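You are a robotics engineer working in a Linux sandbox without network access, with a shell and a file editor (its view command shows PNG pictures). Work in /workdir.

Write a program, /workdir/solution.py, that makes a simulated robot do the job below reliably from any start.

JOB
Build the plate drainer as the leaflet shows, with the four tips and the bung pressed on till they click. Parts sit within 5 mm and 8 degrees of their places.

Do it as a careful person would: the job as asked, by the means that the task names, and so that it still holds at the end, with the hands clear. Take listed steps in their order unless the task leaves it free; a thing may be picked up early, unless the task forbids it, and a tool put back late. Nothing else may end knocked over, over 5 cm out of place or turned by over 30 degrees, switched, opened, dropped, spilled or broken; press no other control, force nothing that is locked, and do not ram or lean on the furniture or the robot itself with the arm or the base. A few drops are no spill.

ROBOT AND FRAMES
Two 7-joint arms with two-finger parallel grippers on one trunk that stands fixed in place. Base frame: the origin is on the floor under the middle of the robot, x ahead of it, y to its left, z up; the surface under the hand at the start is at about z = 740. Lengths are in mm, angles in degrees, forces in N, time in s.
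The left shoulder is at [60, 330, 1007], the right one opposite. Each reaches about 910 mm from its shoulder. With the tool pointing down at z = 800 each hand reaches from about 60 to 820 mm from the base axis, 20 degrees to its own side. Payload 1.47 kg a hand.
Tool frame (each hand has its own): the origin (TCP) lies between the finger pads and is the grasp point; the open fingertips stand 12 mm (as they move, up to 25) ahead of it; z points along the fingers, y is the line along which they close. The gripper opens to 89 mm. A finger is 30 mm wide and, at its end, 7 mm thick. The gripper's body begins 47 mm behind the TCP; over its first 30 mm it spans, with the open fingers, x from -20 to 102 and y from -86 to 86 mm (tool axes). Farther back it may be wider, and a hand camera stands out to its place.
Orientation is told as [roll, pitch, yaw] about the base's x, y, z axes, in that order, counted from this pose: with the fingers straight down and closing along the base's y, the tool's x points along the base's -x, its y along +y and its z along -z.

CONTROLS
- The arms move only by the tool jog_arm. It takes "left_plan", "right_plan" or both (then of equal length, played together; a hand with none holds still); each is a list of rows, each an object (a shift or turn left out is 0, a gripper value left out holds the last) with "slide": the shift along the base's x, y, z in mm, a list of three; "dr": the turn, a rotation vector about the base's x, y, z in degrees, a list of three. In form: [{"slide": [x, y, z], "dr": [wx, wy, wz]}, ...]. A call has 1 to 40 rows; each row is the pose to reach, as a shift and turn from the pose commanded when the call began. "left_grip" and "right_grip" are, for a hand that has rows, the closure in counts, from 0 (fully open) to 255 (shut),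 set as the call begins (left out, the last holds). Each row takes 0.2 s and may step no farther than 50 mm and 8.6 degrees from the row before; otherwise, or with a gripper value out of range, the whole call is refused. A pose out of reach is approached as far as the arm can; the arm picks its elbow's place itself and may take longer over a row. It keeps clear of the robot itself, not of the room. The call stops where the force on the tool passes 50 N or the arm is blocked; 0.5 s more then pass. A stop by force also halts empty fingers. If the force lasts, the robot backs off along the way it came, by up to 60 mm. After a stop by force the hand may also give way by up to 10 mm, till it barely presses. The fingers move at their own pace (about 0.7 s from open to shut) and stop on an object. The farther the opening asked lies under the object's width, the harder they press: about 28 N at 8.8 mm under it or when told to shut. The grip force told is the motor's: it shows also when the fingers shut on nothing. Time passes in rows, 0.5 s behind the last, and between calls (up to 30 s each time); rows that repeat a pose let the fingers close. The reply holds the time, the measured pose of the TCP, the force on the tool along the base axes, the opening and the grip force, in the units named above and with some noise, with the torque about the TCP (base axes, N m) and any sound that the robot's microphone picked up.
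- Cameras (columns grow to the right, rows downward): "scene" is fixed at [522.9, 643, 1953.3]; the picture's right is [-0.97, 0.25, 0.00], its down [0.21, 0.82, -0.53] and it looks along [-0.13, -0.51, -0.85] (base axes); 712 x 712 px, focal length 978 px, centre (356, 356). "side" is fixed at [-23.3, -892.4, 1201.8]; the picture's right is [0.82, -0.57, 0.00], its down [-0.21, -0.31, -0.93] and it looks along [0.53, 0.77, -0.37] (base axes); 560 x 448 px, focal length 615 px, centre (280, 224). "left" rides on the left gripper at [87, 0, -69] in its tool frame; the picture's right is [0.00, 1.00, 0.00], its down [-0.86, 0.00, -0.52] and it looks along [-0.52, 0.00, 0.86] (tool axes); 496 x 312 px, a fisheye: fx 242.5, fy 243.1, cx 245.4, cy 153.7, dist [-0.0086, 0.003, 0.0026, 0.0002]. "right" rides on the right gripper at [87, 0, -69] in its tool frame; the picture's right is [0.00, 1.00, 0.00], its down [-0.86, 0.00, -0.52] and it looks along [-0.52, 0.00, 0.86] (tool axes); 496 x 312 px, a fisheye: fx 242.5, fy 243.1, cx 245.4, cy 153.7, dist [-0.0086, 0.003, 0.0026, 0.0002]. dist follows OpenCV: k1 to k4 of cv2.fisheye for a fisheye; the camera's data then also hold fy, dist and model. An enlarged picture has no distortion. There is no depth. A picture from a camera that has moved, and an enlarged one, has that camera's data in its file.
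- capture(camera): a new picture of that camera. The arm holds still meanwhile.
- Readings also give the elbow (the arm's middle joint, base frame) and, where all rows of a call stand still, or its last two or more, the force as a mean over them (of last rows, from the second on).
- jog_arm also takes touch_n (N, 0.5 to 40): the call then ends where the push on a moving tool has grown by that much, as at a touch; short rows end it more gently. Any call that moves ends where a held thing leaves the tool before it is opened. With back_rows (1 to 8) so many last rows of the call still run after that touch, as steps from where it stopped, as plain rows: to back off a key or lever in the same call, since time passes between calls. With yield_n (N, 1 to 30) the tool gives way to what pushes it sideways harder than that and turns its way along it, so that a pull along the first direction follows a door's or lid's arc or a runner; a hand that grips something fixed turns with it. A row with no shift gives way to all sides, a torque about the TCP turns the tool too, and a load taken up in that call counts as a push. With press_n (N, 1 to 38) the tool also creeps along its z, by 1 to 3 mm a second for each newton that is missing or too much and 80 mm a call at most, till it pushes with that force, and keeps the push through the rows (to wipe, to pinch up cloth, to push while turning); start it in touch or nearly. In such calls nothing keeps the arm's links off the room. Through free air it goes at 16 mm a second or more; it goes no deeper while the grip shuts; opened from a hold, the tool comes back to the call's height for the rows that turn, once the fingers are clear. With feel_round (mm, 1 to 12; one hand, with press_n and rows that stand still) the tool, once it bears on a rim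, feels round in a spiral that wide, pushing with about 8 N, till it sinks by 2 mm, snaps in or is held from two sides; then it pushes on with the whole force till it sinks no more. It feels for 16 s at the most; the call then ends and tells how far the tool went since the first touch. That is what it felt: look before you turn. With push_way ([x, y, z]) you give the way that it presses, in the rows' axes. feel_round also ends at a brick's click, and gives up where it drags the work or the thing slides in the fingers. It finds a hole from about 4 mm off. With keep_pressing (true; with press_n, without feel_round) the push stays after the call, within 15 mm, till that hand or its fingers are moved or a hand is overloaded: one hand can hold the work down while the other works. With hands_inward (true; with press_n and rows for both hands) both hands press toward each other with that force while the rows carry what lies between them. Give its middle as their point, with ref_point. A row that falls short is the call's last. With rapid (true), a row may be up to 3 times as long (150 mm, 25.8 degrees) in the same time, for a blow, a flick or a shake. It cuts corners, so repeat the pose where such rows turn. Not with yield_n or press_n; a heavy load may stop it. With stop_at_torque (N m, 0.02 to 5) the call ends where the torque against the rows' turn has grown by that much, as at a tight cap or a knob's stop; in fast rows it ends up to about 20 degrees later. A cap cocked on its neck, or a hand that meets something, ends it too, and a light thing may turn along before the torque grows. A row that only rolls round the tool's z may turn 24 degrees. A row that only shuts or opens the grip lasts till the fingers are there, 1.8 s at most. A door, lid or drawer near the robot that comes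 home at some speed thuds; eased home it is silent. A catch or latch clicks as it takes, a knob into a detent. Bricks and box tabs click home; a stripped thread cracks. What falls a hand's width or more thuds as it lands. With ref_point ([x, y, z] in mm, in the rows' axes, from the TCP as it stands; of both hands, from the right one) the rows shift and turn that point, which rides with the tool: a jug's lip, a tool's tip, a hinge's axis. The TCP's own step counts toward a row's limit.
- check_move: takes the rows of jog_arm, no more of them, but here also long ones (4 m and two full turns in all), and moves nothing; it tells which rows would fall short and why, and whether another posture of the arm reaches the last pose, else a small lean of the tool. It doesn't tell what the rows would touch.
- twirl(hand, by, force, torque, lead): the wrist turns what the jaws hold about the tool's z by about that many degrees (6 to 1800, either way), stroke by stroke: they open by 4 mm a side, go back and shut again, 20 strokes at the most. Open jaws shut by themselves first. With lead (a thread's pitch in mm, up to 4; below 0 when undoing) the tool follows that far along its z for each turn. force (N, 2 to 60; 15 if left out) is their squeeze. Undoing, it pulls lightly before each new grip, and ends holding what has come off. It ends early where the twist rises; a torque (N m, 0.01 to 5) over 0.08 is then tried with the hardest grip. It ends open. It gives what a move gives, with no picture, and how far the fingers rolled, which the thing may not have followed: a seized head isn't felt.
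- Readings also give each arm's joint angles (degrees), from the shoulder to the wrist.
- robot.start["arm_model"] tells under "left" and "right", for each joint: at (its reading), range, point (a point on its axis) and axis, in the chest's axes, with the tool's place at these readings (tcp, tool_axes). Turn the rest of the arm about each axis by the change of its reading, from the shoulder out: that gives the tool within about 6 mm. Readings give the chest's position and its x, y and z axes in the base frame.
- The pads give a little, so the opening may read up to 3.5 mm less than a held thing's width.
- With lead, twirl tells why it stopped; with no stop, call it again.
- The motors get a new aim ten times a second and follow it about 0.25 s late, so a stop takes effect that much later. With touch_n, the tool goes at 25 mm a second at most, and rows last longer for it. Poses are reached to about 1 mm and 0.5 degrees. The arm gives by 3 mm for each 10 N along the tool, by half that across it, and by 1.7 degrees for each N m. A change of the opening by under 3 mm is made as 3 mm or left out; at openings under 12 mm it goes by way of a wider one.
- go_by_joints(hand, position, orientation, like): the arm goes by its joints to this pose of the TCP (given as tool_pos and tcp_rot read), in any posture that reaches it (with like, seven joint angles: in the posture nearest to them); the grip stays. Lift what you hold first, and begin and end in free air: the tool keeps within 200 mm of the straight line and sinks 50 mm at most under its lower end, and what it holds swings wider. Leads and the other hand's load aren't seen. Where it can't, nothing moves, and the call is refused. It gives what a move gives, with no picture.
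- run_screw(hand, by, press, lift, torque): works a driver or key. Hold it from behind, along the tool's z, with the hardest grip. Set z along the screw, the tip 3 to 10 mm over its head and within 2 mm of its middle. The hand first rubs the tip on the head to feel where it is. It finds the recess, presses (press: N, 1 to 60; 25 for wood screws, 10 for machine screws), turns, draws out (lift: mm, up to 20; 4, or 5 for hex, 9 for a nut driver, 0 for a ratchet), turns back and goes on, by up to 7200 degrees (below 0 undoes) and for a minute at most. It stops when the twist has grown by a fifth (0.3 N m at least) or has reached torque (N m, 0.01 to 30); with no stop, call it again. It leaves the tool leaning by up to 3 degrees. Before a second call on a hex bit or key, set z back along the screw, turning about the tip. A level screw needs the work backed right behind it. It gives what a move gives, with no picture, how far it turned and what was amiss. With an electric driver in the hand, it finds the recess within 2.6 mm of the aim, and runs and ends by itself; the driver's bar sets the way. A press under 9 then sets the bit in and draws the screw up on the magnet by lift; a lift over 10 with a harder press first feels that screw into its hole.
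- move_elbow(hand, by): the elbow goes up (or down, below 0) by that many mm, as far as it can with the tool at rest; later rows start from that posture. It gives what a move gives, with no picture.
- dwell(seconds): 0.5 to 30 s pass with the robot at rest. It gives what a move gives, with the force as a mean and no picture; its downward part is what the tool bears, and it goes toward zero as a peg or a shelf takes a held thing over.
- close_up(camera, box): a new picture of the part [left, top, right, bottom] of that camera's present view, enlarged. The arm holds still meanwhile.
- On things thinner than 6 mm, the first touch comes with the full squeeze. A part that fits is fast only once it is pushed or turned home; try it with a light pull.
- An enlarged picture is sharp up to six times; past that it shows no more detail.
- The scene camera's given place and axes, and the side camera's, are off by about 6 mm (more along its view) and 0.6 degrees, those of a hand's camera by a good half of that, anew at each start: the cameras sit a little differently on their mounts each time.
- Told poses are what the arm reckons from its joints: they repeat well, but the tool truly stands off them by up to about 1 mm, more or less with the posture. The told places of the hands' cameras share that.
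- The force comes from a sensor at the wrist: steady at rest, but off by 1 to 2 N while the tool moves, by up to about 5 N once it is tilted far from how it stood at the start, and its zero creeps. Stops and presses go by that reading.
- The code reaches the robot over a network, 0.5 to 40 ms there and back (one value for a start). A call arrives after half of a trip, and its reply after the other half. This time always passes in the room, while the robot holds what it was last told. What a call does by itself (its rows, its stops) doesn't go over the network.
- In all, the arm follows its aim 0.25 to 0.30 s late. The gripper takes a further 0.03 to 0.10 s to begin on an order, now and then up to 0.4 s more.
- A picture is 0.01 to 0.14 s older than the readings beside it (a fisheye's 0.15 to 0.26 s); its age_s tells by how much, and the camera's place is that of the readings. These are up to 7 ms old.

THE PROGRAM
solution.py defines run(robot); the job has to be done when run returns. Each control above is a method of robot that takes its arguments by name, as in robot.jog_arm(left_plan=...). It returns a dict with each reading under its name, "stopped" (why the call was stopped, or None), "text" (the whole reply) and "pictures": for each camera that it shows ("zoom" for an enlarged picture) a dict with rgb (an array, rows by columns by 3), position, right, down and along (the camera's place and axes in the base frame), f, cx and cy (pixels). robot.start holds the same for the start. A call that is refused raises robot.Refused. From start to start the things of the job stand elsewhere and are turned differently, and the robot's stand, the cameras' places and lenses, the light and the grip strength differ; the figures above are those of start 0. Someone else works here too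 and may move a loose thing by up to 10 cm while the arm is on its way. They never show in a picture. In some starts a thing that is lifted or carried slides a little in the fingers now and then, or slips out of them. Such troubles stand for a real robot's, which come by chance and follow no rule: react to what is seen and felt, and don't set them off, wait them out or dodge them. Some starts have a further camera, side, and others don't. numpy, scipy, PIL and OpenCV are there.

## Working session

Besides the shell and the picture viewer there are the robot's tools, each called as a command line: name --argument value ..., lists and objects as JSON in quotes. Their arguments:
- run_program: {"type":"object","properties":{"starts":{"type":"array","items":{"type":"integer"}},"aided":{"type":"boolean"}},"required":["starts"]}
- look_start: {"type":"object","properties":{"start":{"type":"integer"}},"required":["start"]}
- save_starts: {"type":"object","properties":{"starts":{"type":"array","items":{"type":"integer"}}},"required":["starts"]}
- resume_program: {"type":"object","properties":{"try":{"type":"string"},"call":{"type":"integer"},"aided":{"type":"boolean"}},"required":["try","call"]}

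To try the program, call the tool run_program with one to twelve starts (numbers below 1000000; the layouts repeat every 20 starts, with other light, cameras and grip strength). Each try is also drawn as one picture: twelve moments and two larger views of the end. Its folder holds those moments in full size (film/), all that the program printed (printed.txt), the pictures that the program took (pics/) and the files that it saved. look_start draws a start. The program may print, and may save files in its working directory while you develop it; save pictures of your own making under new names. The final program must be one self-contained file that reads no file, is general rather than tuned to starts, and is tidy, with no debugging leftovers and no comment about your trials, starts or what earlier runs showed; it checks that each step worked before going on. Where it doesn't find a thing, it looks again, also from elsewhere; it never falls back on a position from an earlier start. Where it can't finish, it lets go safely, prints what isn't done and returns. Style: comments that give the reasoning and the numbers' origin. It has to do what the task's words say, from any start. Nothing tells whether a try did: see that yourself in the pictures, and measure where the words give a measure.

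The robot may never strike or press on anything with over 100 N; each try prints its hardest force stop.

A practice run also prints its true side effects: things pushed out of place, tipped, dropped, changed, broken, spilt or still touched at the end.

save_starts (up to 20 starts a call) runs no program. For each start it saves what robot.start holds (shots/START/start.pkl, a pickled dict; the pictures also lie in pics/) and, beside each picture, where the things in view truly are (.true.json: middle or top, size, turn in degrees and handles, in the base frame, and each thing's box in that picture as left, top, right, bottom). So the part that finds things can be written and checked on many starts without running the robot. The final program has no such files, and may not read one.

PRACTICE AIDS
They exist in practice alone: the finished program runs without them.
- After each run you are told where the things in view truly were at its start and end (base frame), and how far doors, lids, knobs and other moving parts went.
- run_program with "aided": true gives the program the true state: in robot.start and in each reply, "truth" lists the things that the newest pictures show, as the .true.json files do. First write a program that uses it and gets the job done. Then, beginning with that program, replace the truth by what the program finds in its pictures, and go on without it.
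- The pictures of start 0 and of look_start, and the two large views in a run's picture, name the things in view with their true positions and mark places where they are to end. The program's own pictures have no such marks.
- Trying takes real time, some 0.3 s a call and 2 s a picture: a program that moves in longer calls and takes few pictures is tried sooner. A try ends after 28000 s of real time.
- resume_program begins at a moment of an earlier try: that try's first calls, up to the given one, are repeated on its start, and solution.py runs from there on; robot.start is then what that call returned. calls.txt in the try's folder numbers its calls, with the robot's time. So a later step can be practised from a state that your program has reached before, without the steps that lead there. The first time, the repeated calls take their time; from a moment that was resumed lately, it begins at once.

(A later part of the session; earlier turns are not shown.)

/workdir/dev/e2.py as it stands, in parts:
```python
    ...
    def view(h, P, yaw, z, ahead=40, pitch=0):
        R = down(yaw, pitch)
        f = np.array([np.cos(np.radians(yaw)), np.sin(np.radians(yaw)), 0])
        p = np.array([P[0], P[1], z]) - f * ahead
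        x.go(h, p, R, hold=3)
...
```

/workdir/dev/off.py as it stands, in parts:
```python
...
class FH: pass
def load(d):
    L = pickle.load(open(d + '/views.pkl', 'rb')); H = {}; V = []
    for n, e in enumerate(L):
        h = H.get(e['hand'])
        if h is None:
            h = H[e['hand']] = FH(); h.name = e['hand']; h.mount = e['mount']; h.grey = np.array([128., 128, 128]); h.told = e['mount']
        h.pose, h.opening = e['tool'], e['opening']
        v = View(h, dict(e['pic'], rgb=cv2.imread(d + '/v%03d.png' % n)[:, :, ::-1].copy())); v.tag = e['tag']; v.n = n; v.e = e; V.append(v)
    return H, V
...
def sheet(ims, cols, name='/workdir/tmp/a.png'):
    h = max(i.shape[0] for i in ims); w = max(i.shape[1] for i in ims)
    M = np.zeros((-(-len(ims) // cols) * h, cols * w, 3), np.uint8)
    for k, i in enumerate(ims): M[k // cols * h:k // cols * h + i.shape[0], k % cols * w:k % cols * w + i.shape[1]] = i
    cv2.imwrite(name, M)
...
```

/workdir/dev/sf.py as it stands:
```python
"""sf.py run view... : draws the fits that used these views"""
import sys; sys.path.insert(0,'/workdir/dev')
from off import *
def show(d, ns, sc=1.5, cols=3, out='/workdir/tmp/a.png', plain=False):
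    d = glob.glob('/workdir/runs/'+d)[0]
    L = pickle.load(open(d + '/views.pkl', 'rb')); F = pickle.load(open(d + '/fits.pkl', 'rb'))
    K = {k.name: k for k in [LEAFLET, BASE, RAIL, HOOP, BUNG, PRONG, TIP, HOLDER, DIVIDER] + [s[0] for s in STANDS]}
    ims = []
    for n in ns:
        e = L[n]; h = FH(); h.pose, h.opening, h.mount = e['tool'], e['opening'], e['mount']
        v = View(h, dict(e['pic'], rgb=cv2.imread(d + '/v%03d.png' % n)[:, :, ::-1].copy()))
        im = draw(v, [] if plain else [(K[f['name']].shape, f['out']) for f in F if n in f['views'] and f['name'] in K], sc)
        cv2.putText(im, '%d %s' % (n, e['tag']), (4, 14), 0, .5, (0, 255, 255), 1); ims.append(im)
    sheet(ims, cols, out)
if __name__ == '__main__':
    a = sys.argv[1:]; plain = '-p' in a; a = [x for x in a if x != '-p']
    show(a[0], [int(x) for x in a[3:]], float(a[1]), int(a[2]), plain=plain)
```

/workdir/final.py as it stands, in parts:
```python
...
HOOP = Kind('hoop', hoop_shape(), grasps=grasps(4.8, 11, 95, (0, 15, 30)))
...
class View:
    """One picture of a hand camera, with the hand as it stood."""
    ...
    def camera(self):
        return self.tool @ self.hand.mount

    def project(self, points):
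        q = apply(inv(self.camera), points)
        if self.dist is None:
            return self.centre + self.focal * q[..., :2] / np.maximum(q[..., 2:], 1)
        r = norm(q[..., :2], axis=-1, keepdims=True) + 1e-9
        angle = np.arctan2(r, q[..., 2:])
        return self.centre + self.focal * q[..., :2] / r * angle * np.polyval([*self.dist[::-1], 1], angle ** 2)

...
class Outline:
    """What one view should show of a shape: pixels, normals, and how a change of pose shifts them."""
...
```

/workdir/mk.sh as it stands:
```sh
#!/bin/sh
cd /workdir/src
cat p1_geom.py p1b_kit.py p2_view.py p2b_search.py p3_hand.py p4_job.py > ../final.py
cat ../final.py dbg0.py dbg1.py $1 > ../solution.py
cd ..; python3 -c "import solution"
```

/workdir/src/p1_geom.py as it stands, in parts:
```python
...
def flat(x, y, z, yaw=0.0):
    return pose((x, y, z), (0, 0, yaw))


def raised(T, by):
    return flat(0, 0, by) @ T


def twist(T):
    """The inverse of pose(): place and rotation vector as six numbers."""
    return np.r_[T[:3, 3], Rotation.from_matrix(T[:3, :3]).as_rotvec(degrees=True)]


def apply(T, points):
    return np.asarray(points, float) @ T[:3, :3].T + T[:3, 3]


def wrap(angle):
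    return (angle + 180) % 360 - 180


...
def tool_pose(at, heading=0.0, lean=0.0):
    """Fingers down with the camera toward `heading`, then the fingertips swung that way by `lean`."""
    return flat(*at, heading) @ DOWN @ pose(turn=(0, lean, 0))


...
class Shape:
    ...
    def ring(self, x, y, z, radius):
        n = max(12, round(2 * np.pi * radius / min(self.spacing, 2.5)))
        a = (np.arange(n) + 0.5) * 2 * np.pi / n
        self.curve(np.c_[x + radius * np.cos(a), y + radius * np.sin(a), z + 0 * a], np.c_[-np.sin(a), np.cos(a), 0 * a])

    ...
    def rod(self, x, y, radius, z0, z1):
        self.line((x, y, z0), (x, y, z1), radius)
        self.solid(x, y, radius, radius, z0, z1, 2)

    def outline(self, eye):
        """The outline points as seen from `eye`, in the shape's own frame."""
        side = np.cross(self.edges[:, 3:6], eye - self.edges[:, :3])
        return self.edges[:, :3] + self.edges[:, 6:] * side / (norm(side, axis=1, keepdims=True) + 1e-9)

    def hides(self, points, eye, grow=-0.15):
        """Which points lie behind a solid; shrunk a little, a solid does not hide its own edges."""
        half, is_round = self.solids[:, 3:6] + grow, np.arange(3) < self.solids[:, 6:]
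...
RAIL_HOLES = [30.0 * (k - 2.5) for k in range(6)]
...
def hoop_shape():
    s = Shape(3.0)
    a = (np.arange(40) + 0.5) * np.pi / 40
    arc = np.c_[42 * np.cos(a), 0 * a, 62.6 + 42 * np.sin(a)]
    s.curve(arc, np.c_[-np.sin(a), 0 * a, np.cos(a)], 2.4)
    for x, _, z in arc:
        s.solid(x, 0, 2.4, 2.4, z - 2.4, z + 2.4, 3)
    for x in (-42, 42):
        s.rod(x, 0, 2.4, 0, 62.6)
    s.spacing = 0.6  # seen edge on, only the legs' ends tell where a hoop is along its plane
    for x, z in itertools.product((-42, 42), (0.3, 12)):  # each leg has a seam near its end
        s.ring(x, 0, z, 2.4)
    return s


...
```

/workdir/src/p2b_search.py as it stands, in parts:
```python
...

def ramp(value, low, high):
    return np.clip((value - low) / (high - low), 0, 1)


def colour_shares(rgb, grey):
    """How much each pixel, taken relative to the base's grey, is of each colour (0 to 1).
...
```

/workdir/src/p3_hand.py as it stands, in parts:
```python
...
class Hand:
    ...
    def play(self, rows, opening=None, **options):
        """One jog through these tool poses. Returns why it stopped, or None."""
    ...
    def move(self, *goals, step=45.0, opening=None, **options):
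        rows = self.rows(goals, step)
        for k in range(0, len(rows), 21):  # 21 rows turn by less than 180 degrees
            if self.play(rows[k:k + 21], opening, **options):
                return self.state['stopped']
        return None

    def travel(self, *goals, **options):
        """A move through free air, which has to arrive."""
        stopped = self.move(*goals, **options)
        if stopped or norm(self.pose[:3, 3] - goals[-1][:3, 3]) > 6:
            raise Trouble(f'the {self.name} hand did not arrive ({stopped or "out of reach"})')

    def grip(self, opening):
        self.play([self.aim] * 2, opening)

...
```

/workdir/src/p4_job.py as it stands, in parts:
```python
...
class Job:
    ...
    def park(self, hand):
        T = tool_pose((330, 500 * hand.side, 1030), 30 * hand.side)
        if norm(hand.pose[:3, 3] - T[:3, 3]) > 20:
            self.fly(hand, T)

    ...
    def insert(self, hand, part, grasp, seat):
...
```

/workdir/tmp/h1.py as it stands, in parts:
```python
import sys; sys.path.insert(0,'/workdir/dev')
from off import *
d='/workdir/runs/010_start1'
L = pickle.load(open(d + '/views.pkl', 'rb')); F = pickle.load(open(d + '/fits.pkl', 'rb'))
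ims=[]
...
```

```bash
cd /workdir && cat > tmp/h2.py <<'E'
import sys; sys.path.insert(0,'/workdir/dev')
from off import *
ims=[]
for st in (0,1,4,5):
    d='/workdir/runs/011_start%d'%st
    L = pickle.load(open(d + '/views.pkl', 'rb')); F = pickle.load(open(d + '/fits.pkl', 'rb'))
    k=0; last=None
    for i,f in enumerate(F):
        if f['name']=='hoop' and len(f['views'])==2 and L[f['views'][0]-2]['tag'].startswith('insert') and L[f['views'][0]-3]['tag'].startswith('pick'):
            n=f['views'][1]
            e = L[n]; h = FH(); h.pose, h.opening, h.mount = e['tool'], e['opening'], e['mount']
            v = View(h, dict(e['pic'], rgb=cv2.imread(d + '/v%03d.png' % n)[:, :, ::-1].copy()))
            T=f['out']; ends=apply(T,[(42,0,0),(-42,0,0)]); s=np.argmin(norm(ends-v.camera[:3,3],axis=1)); c=v.project(ends[s]).astype(int)
            x0,y0=max(c[0]-50,0),max(c[1]-70,0)
            im=cv2.resize(v.rgb[y0:y0+150,x0:x0+100,::-1],None,fx=2.5,fy=2.5,interpolation=cv2.INTER_CUBIC)
            for TT,col in ((f['T'],(255,0,0)),(T,(0,0,255))):
              for q in Outline(v,HOOP.shape,TT,TT,[]).pixels[::2]: cv2.circle(im,tuple(((q-(x0,y0)+.5)*2.5).astype(int)),1,col,-1)
            cv2.putText(im,'s%d v%d'%(st,n),(3,14),0,.5,(0,255,255),1)
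            ims.append(im); print(st,n,'%.2f'%f['support'], np.round(twist(inv(f['axes'])@T@inv(f['T'])@f['axes']),2))
sheet(ims,8)
E
python3 tmp/h2.py
```

```text
0 44 0.74 [-0.02  0.11 -0.03  0.04  0.06 -0.28]
0 51 0.73 [ 0.25  0.09  0.1   0.11  0.12 -0.3 ]
0 58 0.72 [ 0.32  0.06  0.1   0.04  0.38 -0.21]
0 65 0.73 [ 0.24  0.11  0.11  0.15  0.2  -0.29]
0 72 0.67 [ 0.01  0.11  0.09  0.22  0.08 -0.46]
0 79 0.60 [-0.67  0.02 -0.26 -0.04 -0.84 -0.11]
1 41 0.80 [ 0.1   0.24  0.12 -0.09  0.05 -0.5 ]
1 48 0.81 [-0.11  0.24  0.15 -0.15 -0.11 -0.49]
1 55 0.79 [ 0.23  0.25  0.13 -0.15  0.2  -0.46]
1 62 0.75 [-0.02  0.18  0.09  0.08 -0.1  -0.33]
1 69 0.64 [-0.23  0.15 -0.16  0.12 -0.36 -0.2 ]
4 44 0.74 [-0.88  0.01 -0.2  -0.16 -1.06 -0.06]
4 72 0.77 [-0.66  0.03 -0.16 -0.07 -0.73 -0.  ]
4 88 0.82 [ 0.11  0.02  0.15 -0.17  0.27 -0.02]
4 95 0.80 [-0.01  0.02  0.1   0.22  0.1  -0.03]
4 102 0.82 [ 0.18  0.01  0.08 -0.24  0.25 -0.04]
4 109 0.80 [-0.1   0.01  0.05 -0.29 -0.1  -0.06]
5 41 0.73 [-0.08  0.08  0.02 -0.25  0.14  0.32]
5 48 0.75 [ 0.05  0.15  0.02 -0.04  0.06  0.12]
5 55 0.73 [ 0.13  0.19  0.1   0.15  0.23 -0.01]
5 62 0.65 [-0.31  0.14 -0.15 -0.03 -0.46  0.07]
5 90 0.56 [-0.11  0.07  0.06 -0.12 -0.09  0.12]
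5 97 0.57 [-0.69  0.02 -0.2  -0.48 -0.81 -0.  ]
```

View /workdir/tmp/a.png

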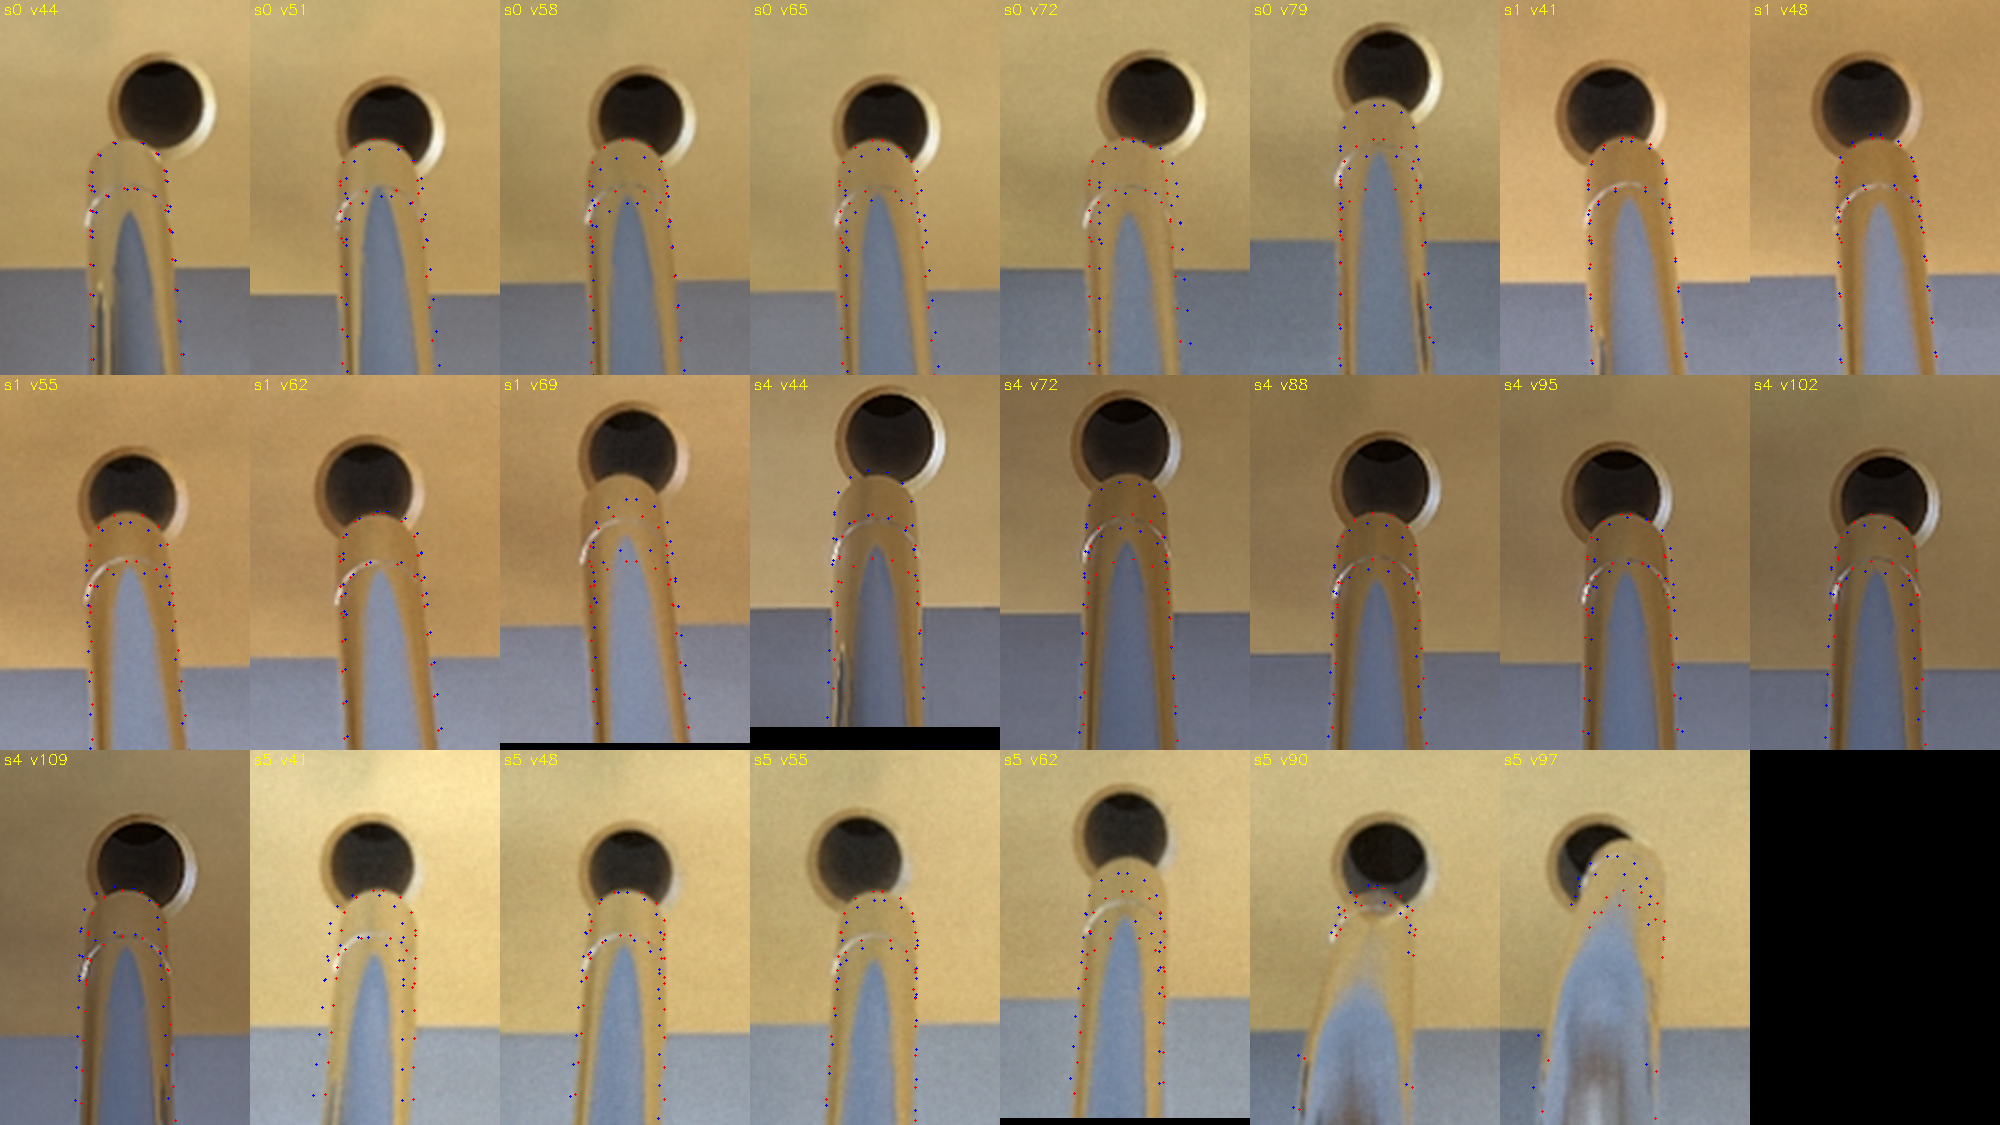

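```bash
cd /workdir && for s in 4 5; do awk '/== insert bung/{f=1} f' runs/011_start$s/log.txt | sed -n '8,30p' | cut -c1-420; done;  python3 dev/sf.py 011_start4 1.2 3 112 114 115
```

```text
     fit base [114] sup 0.79 n 453 [0.1, -1.3, -1.1, -0.2, -0.1, -0.2]
   look v115 left insert bung
     fit base [114, 115] sup 0.80 n 530 [0.1, -0.0, -1.0, -0.2, -0.1, 0.0]
     fit bung [115] sup 0.72 n 72 [-0.8, -0.0, 0.1, 0.1, -0.2, -0.0]
   l t388.2 n2 [540.5, -104.1, 803.2] hd3 ln0 miss [-0.1, -0.2, -0.5, -0.0, -0.1, -0.0] F [-0.3, -0.3, 0.0] op 24.0 st573 el1159 j7 29  
   l t389.3 n3 [540.3, -104.3, 797.5] hd3 ln0 miss [-0.3, -0.0, 0.2, 0.1, -0.2, -0.1] F [-0.1, -0.1, 0.1] op 24.0 st573 el1157 j7 29  
   l t390.9 n10 [540.9, -104.5, 794.0] hd3 ln0 miss [0.3, 0.2, -11.8, -0.0, -0.1, -0.1] F [-0.1, -0.1, 0.6] op 24.0 st573 el1155 j7 29 {'touch_n': 3} ["stopped in row 5 (left hand): the force on the tool changed by as much as was asked; the commanded pose now lies on the row's line, as far along as the tool got"]
   LOWER touched True left 8.8 of 9.5
   l t391.9 n2 [540.6, -103.8, 810.3] hd3 ln0 miss [0.0, -0.5, 0.4, 0.1, -0.1, -0.1] F [-0.3, -0.1, -0.3] op 24.0 st573 el1161 j7 29  
   look v116 left insert bung
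     fit base [116] sup 0.81 n 450 [-0.2, 1.2, 0.2, -0.1, -0.1, -0.1]
   look v117 left insert bung
     fit base [116, 117] sup 0.82 n 530 [0.1, -0.1, 0.2, -0.1, -0.1, 0.1]
     fit bung [117] sup 0.74 n 74 [-0.1, 0.0, 0.1, 0.0, -0.2, -0.0]
   l t393.3 n2 [541.0, -104.1, 804.3] hd2 ln1 miss [-0.6, -0.1, -0.2, 0.0, 0.4, 0.3] F [-0.4, -0.2, 0.2] op 24.0 st571 el1160 j7 28  
   l t394.5 n3 [541.8, -104.3, 799.3] hd2 ln1 miss [0.1, 0.1, -0.2, 0.0, 0.4, 0.3] F [-0.4, 0.0, 0.2] op 24.0 st571 el1157 j7 28  
   l t396.1 n10 [541.2, -104.4, 795.2] hd3 ln0 miss [-0.4, 0.2, -11.6, -0.3, -0.0, -0.2] F [-0.1, -0.3, 0.0] op 24.0 st571 el1156 j7 28 {'touch_n': 3} ["stopped in row 6 (left hand): the force on the tool changed by as much as was asked; the commanded pose now lies on the row's line, as far along as the tool got"]
   LOWER touched True left 8.6 of 9.5
   l t398.3 n8 [541.0, -104.1, 785.2] hd3 ln0 miss [-0.2, -0.4, 10.0, 0.1, -0.1, -0.0] F [-6.2, 4.0, 13.1] op 24.0 st571 el1151 j7 28 {'press_n': 24, 'push_way': [0, 0, -1]} ['heard: snap']
   l t399.9 n2 [540.9, -104.0, 785.2] hd3 ln0 miss [-0.1, -0.1, -0.0, -0.0, 0.1, 0.0] F [-0.5, -0.1, -0.1] op 37.2 st570 el1151 j7 28  
   l t401.2 n4 [541.8, -104.4, 806.8] hd3 ln0 miss [0.8, 0.3, 8.4, -0.1, 0.0, 0.1] F [-0.5, 0.1, -0.1] op 37.2 st572 el1159 j7 28  
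!! TROUBLE in insert the left hand did not arrive (out of reach)
== plan bung t=401
     fit base [111] sup 0.82 n 410 [-0.3, -0.6, -0.3, -0.1, -0.1, 0.1]
   look v112 right insert bung
     fit base [111, 112] sup 0.82 n 446 [0.1, 0.0, -0.2, -0.1, -0.1, 0.0]
     fit bung [112] sup 0.75 n 58 [-0.3, -0.1, 0.0, 0.0, 0.0, -0.0]
   r t387.1 n3 [693.3, -128.1, 802.0] hd-4 ln15 miss [-0.3, -0.2, 0.4, -0.2, 0.0, -0.0] F [0.1, 0.2, 0.3] op 23.6 st531 el1198 j7 26  
   r t388.1 n2 [693.6, -128.2, 797.3] hd-4 ln15 miss [0.0, -0.2, 0.2, -0.2, 0.1, -0.0] F [0.1, 0.2, 0.2] op 23.6 st531 el1196 j7 26  
   r t389.5 n10 [693.4, -128.5, 794.2] hd-4 ln15 miss [3.1, 0.2, -11.8, 0.3, -0.1, 0.1] F [0.1, 0.0, 0.5] op 23.6 st531 el1195 j7 26 {'touch_n': 3} ["stopped in row 4 (right hand): the force on the tool changed by as much as was asked; the commanded pose now lies on the row's line, as far along as the tool got"]
   LOWER touched True left 9.3 of 9.5
   r t390.4 n2 [693.6, -128.4, 810.0] hd-4 ln15 miss [-0.0, 0.0, 0.5, -0.2, 0.0, -0.0] F [0.2, 0.0, 0.0] op 23.6 st532 el1201 j7 26  
   look v113 right insert bung
     fit base [113] sup 0.82 n 403 [-0.5, 0.2, 0.2, -0.1, -0.1, -0.1]
   look v114 right insert bung
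     fit base [113, 114] sup 0.82 n 438 [0.2, 0.0, 0.3, -0.0, -0.1, 0.0]
     fit bung [114] sup 0.73 n 59 [-0.1, -0.0, 0.0, -0.0, 0.0, -0.0]
   r t391.8 n2 [694.2, -128.3, 803.2] hd-4 ln15 miss [0.7, 0.0, 0.0, -0.1, 0.0, -0.1] F [0.0, 0.0, 0.1] op 23.6 st532 el1198 j7 26  
   r t392.9 n3 [692.8, -127.7, 798.3] hd-4 ln15 miss [-0.6, -0.5, -0.5, -0.1, 0.1, -0.2] F [0.2, -0.2, 0.1] op 23.6 st531 el1197 j7 26  
   r t394.6 n10 [693.5, -128.3, 793.4] hd-4 ln15 miss [2.9, 0.1, -10.5, -0.1, 0.1, -0.1] F [0.2, 0.1, 1.0] op 23.6 st531 el1195 j7 26 {'touch_n': 3} ["stopped in row 6 (right hand): the force on the tool changed by as much as was asked; the commanded pose now lies on the row's line, as far along as the tool got"]
   LOWER touched True left 7.9 of 9.5
   r t396.7 n8 [693.9, -128.4, 785.0] hd-4 ln15 miss [-1.8, 0.0, 8.2, 0.3, 0.0, 0.3] F [-14.4, -4.2, 23.9] op 23.6 st531 el1190 j7 26 {'press_n': 24, 'push_way': [0, 0, -1]} ['heard: snap']
   r t398.7 n2 [693.8, -128.5, 785.0] hd-4 ln15 miss [-0.1, 0.1, -0.0, -0.0, -0.0, 0.0] F [0.3, 0.0, 0.3] op 36.4 st531 el1191 j7 26  
   r t400.0 n4 [693.5, -128.3, 798.6] hd-4 ln15 miss [-4.7, -0.1, 15.7, -0.1, -0.5, -0.1] F [0.2, 0.0, 0.1] op 36.4 st533 el1196 j7 26  
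!! TROUBLE in insert the right hand did not arrive (out of reach)
== plan bung t=400
```

View /workdir/tmp/a.png

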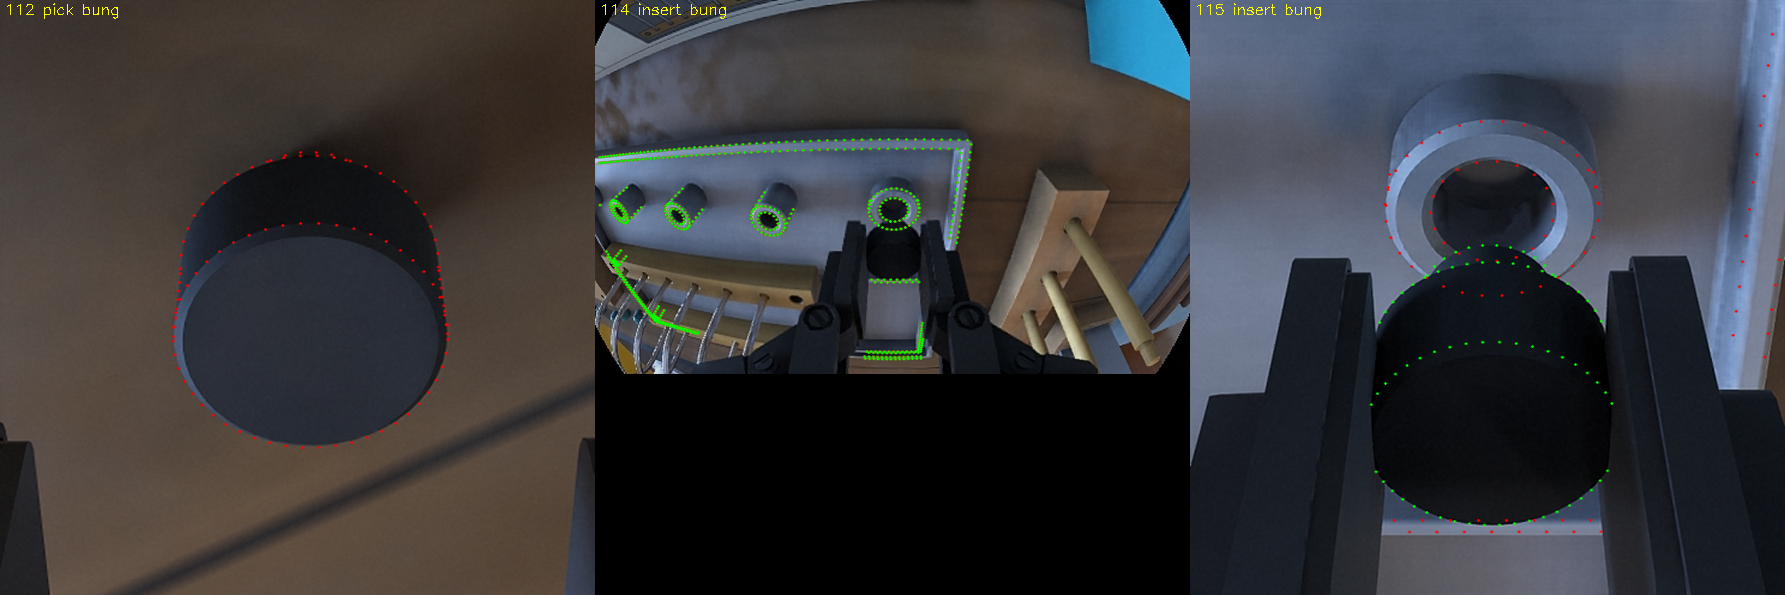

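```bash
cd /workdir && for s in 4 5; do tail -4 runs/011_start$s/log.txt | cut -c1-250; tail -7 runs/011_start$s/calls.txt | cut -c1-420; done
```

```text
== plan bung t=401
!! TROUBLE in plan no hand can bring a bung to its place
   l t403.8 n5 [542.0, -104.4, 909.8] hd3 ln0 miss [0.2, 0.0, -0.7, 0.2, -0.1, -0.0] F [-0.3, 0.0, 0.0] op 37.2 st591 el1186 j7 31  
   l t407.5 n16 [329.3, 500.1, 1029.8] hd30 ln0 miss [-0.6, -0.4, 0.2, 0.2, -0.1, 0.0] F [-0.4, -0.5, 0.0] op 37.2 st363 el1191 j7 38  
327 394.5 s jog_arm
328 396.1 s jog_arm
329 398.3 s jog_arm
330 399.9 s jog_arm
331 401.2 s jog_arm
332 403.8 s jog_arm
333 407.5 s jog_arm
== plan bung t=400
!! TROUBLE in plan no hand can bring a bung to its place
   r t402.0 n5 [693.4, -128.3, 912.9] hd-4 ln15 miss [0.1, 0.0, -0.7, 0.0, 0.1, -0.0] F [0.3, 0.1, 0.0] op 36.4 st547 el1231 j7 25  
   r t405.2 n13 [329.8, -499.9, 1029.8] hd-30 ln0 miss [-0.2, 0.0, 0.2, -0.0, 0.1, 0.0] F [-0.2, -0.3, -0.5] op 36.4 st363 el1271 j7 14  
323 392.9 s jog_arm
324 394.6 s jog_arm
325 396.7 s jog_arm
326 398.7 s jog_arm
327 400.0 s jog_arm
328 402.0 s jog_arm
329 405.2 s jog_arm
```

```bash
cd /workdir && cat > src/e_press.py <<'E'
def run(robot):
    job = Job(robot); h = job.hands[1]
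    def say(tag): print(tag, h.state['t'], h.state['right_tool_pos'], h.state['right_ft_force'], h.opening, [l[:200] for l in h.state['text'].split('\n') if l and not l.startswith(('left_', 'right_', 'chest', 't:'))])
    job.park(job.hands[0])
    h.travel(tool_pose((335.3,-210.4,830), -30), opening=37)
    h.travel(tool_pose((335.3,-210.4,777.3), -30), step=10); h.grip(0); say('grip')
    for variant in range(3):
        h.play([h.aim]*8, press_n=24, push_way=[0,0,-1]); say('press')
        if variant == 1: h.play([h.aim]*2); say('still')
        if variant == 2: h.play([raised(h.aim,3)]*2); say('up3')
        h.grip(37); say('open')
        h.move(raised(h.aim,30), step=10); say('up30')
        h.play([h.aim]*2); say('still')
        h.travel(tool_pose((335.3,-210.4,777.3), -30), step=10); h.grip(0); say('grip')
    h.grip(37); h.travel(raised(h.aim,60))
E
./mk.sh e_press.py
```

```text
(no output)
```

run_program --starts '[4]'

```text
start 4: the program ran to its end; ended at 48 s after 28 calls; force stops 0; side effects: none; picture: runs/012_start4/film.png
truly, at the start (base frame, mm): drip base middle [468.0, 17.0, 754.0], turned -87.0 degrees; hoop rail middle [273.0, 136.0, 751.0], turned -88.0 degrees; hoop rail middle [264.0, -120.0, 751.0], turned -100.0 degrees; plate hoop middle [389.0, 289.0, 798.0], turned -3.0 degrees; plate hoop middle [423.0, 287.0, 798.0], turned -3.0 degrees; plate hoop middle [457.0, 285.0, 798.0], turned -3.0 degrees; plate hoop middle [491.0, 284.0, 798.0], turned -3.0 degrees; plate hoop middle [525.0, 282.0, 798.0], turned -3.0 degrees; plate hoop middle [559.0, 280.0, 798.0], turned -3.0 degrees; glass prong middle [406.0, -213.0, 801.0], turned -88.0 degrees; glass prong middle [450.0, -211.0, 801.0], turned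 -88.0 degrees; glass prong middle [494.0, -209.0, 801.0], turned -88.0 degrees; glass prong middle [538.0, -207.0, 801.0], turned -88.0 degrees; cutlery holder middle [681.0, -219.0, 784.0], turned 106.0 degrees; cutlery divider middle [361.0, -315.0, 795.0], turned -83.0 degrees; cutlery divider middle [397.0, -311.0, 795.0], turned -83.0 degrees
truly, at the end (base frame, mm): drip base middle [468.0, 17.0, 754.0], turned -87.0 degrees; hoop rail middle [273.0, 136.0, 751.0], turned -88.0 degrees; hoop rail middle [264.0, -120.0, 751.0], turned -100.0 degrees; plate hoop middle [389.0, 289.0, 798.0], turned -3.0 degrees; plate hoop middle [423.0, 287.0, 798.0], turned -3.0 degrees; plate hoop middle [457.0, 285.0, 798.0], turned -3.0 degrees; plate hoop middle [491.0, 284.0, 798.0], turned -3.0 degrees; plate hoop middle [525.0, 282.0, 798.0], turned -3.0 degrees; plate hoop middle [559.0, 280.0, 798.0], turned -3.0 degrees; glass prong middle [406.0, -213.0, 801.0], turned -88.0 degrees; glass prong middle [450.0, -211.0, 801.0], turned -88.0 degrees; glass prong middle [494.0, -209.0, 801.0], turned -88.0 degrees; glass prong middle [538.0, -207.0, 801.0], turned -88.0 degrees; cutlery holder middle [681.0, -219.0, 784.0], turned 106.0 degrees; cutlery divider middle [361.0, -315.0, 795.0], turned -83.0 degrees; cutlery divider middle [397.0, -311.0, 795.0], turned -83.0 degrees
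grip 16.8 [335.0, -210.1, 777.0] [-0.3, -0.4, 0.0] 22.8 ["right joints allow a turn about the tool's z of: [130.0, -230.0]"]
press 18.9 [336.4, -209.6, 776.5] [-5.5, -3.9, 23.0] 23.1 ["right joints allow a turn about the tool's z of: [130.0, -230.0]"]
open 20.5 [336.0, -209.7, 776.8] [-0.1, -0.2, -0.1] 36.9 ["right joints allow a turn about the tool's z of: [130.0, -230.0]"]
up30 21.8 [334.5, -210.0, 797.7] [0.1, -0.3, -0.3] 36.9 ["right joints allow a turn about the tool's z of: [170.0, -240.0]"]
still 22.8 [334.5, -209.9, 797.6] [0.0, -0.2, -0.2] 36.9 ["right joints allow a turn about the tool's z of: [170.0, -240.0]"]
grip 25.5 [335.1, -210.6, 777.1] [0.0, -0.2, 0.0] 23.1 ["right joints allow a turn about the tool's z of: [130.0, -230.0]"]
press 27.6 [336.9, -210.4, 776.7] [-5.9, -4.7, 24.0] 23.1 ["right joints allow a turn about the tool's z of: [130.0, -230.0]"]
still 28.6 [337.3, -210.0, 776.6] [-5.6, -3.8, 23.7] 23.1 ["right joints allow a turn about the tool's z of: [130.0, -230.0]"]
open 30.6 [336.9, -210.1, 776.9] [0.2, -0.2, -0.1] 36.9 ["right joints allow a turn about the tool's z of: [130.0, -230.0]"]
up30 32.0 [335.4, -210.4, 797.7] [0.3, 0.0, -0.2] 36.9 ["right joints allow a turn about the tool's z of: [170.0, -270.0]"]
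still 33.0 [335.4, -210.5, 797.6] [0.4, 0.0, -0.1] 36.9 ["right joints allow a turn about the tool's z of: [170.0, -270.0]"]
grip 35.7 [335.4, -210.4, 777.3] [0.3, -0.3, -0.1] 22.8 ["right joints allow a turn about the tool's z of: [130.0, -230.0]"]
press 37.8 [336.6, -210.1, 776.5] [-6.3, -2.4, 23.2] 22.8 ["right joints allow a turn about the tool's z of: [130.0, -230.0]"]
up3 38.8 [336.7, -210.0, 776.6] [-1.8, -1.4, 14.2] 22.8 ["right joints allow a turn about the tool's z of: [130.0, -230.0]"]
open 40.3 [336.4, -210.2, 776.7] [0.1, -0.1, -0.2] 36.9 ["right joints allow a turn about the tool's z of: [130.0, -230.0]"]
up30 41.7 [335.1, -210.4, 800.8] [0.3, -0.2, -0.4] 36.9 ["right joints allow a turn about the tool's z of: [170.0, -270.0]"]
still 42.6 [335.0, -210.4, 800.7] [0.3, -0.2, -0.3] 36.9 ["right joints allow a turn about the tool's z of: [170.0, -270.0]"]
grip 45.4 [335.9, -210.7, 777.9] [0.7, -0.1, 0.7] 23.1 ["right joints allow a turn about the tool's z of: [130.0, -230.0]"]
```

```bash
cd /workdir && python3 - <<'E'
s=open('/workdir/src/p1_geom.py').read()
a=s.index("    s.spacing = 0.6"); b=s.index("    return s\n\n\ndef bung_shape")
s=s[:a]+s[b:]
s=s.replace('''        s.rod(x, 0, 2.4, 0, 62.6)
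''','''        s.rod(x, 0, 2.4, 0, 62.6)
        s.ring(x, 0, 0.3, 2.4)
''')
open('/workdir/src/p1_geom.py','w').write(s)

s=open('/workdir/src/p2_view.py').read()
s+='''

def shift_over_hole(view, shape, T, hole):
    """How far a part at `T` truly is from there, judged by how much of a rail's dark hole it covers.

    Chrome mirrors whatever is behind it, so a hoop's leg has a clear outline only against a hole.
    Returns the level shift, or None where the leg's end is not in front of the hole.
    """
    step, eye = 0.15, view.camera[:3, 3]
    across = np.arange(-45, 46) * step
    offsets = np.dstack([*np.meshgrid(across, across), np.zeros((91, 91))])
    radius = norm(offsets, axis=2)
    light = cv2.remap(np.float32(view.rgb).mean(2), np.float32(view.project(hole + offsets)), None, cv2.INTER_LINEAR)
    bright = (2 * ramp(light / np.median(light[radius > 4.5]), 0.4, 0.75) - 1) * (radius < 2.6)
    covered = shape.hides(apply(inv(T), hole + offsets.reshape(-1, 3)), apply(inv(T), eye), grow=0)
    score = cv2.matchTemplate(np.float32(2 * covered - 1).reshape(91, 91), np.float32(bright[27:-27, 27:-27]), cv2.TM_CCORR)
    row, column = np.unravel_index(score.argmax(), score.shape)
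    if score.max() < 0.75 * (radius < 2.6).sum() or abs(bright.sum()) > 0.85 * (radius < 2.6).sum():
        return None
    return step * np.array([27 - column, 27 - row, 0])
'''
open('/workdir/src/p2_view.py','w').write(s)
s=open('/workdir/src/p2b_search.py').read()
r='''def ramp(value, low, high):
    return np.clip((value - low) / (high - low), 0, 1)


'''
s=s.replace(r,'')
open('/workdir/src/p2b_search.py','w').write(s)
s=open('/workdir/src/p1_geom.py').read()
s=s.replace("def wrap(angle):", r+"def wrap(angle):")
open('/workdir/src/p1_geom.py','w').write(s)
E
cat > tmp/h3.py <<'E'
import sys; sys.path.insert(0,'/workdir/dev')
from off import *
ims=[]
for st in (0,1,4,5):
    d='/workdir/runs/011_start%d'%st
    L = pickle.load(open(d + '/views.pkl', 'rb')); F = pickle.load(open(d + '/fits.pkl', 'rb'))
    for i,f in enumerate(F):
        if f['name']=='hoop' and len(f['views'])==2 and L[f['views'][0]-2]['tag'].startswith('insert') and L[f['views'][0]-3]['tag'].startswith('pick'):
            n=f['views'][1]
            e = L[n]; h = FH(); h.pose, h.opening, h.mount = e['tool'], e['opening'], e['mount']
            v = View(h, dict(e['pic'], rgb=cv2.imread(d + '/v%03d.png' % n)[:, :, ::-1].copy()))
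            T=f['T']; ends=apply(T,[(42,0,0),(-42,0,0)]); s=np.argmin(norm(ends-v.camera[:3,3],axis=1)); c=v.project(ends[s]).astype(int)
            holes=np.vstack([apply(F[i-k]['out'],[(x,0,21.3) for x in RAIL_HOLES]) for k in (1,2)]); hole=holes[norm(holes-ends[s],axis=1).argmin()]
            t0=time.time(); sh=shift_over_hole(v,HOOP.shape,T,hole); print(st,n,sh,time.time()-t0)
            x0,y0=max(c[0]-50,0),max(c[1]-70,0)
            im=cv2.resize(v.rgb[y0:y0+110,x0:x0+100,::-1],None,fx=2.5,fy=2.5,interpolation=cv2.INTER_CUBIC)
            if sh is not None:
              TT=flat(*sh*.92)@T
              for q in Outline(v,HOOP.shape,TT,TT,[]).pixels: cv2.circle(im,tuple(((q-(x0,y0)+.5)*2.5).astype(int)),1,(0,0,255),-1)
            a=np.linspace(0,6.28,20)
            for q in v.project(hole+3*np.c_[np.cos(a),np.sin(a),0*a]): cv2.circle(im,tuple(((q-(x0,y0)+.5)*2.5).astype(int)),1,(0,255,0),-1)
            cv2.putText(im,'s%d v%d'%(st,n),(3,14),0,.5,(0,255,255),1)
            ims.append(im)
sheet(ims,8)
E
python3 tmp/h3.py | awk '{printf "%s | ", substr($0,1,32)}'
```

```text
0 44 None 0.10255980491638184 | 0 51 [0.3  0.45 0.  ] 0.06975436 | 0 58 [1.05 0.3  0.  ] 0.06980323 | 0 65 [0.45 0.6  0.  ] 0.07428240 | 0 72 None 0.07150864601135254 | 0 79 [0.45 0.15 0.  ] 0.06979942 | 1 41 [0.15 0.15 0.  ] 0.07048797 | 1 48 None 0.07063460350036621 | 1 55 [ 0.6  -0.15  0.  ] 0.07000 | 1 62 [-0.3   0.45  0.  ] 0.06942 | 1 69 [1.5 0.6 0. ] 0.06728291511 | 4 44 None 0.07865524291992188 | 4 72 None 0.07499146461486816 | 4 88 [ 0.6 -0.3  0. ] 0.07499837 | 4 95 [0.15 0.45 0.  ] 0.07557868 | 4 102 [ 0.6  -0.45  0.  ] 0.0772 | 4 109 [-0.3  -0.45  0.  ] 0.0751 | 5 41 [ 0.3  -0.75  0.  ] 0.07503 | 5 48 [ 0.15 -0.3   0.  ] 0.07500 | 5 55 None 0.07075333595275879 | 5 62 [ 1.05 -0.15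  0.  ] 0.07535 | 5 90 None 0.0821082592010498 | 5 97 [ 1.2 -0.6  0. ] 0.07926845 | 
```

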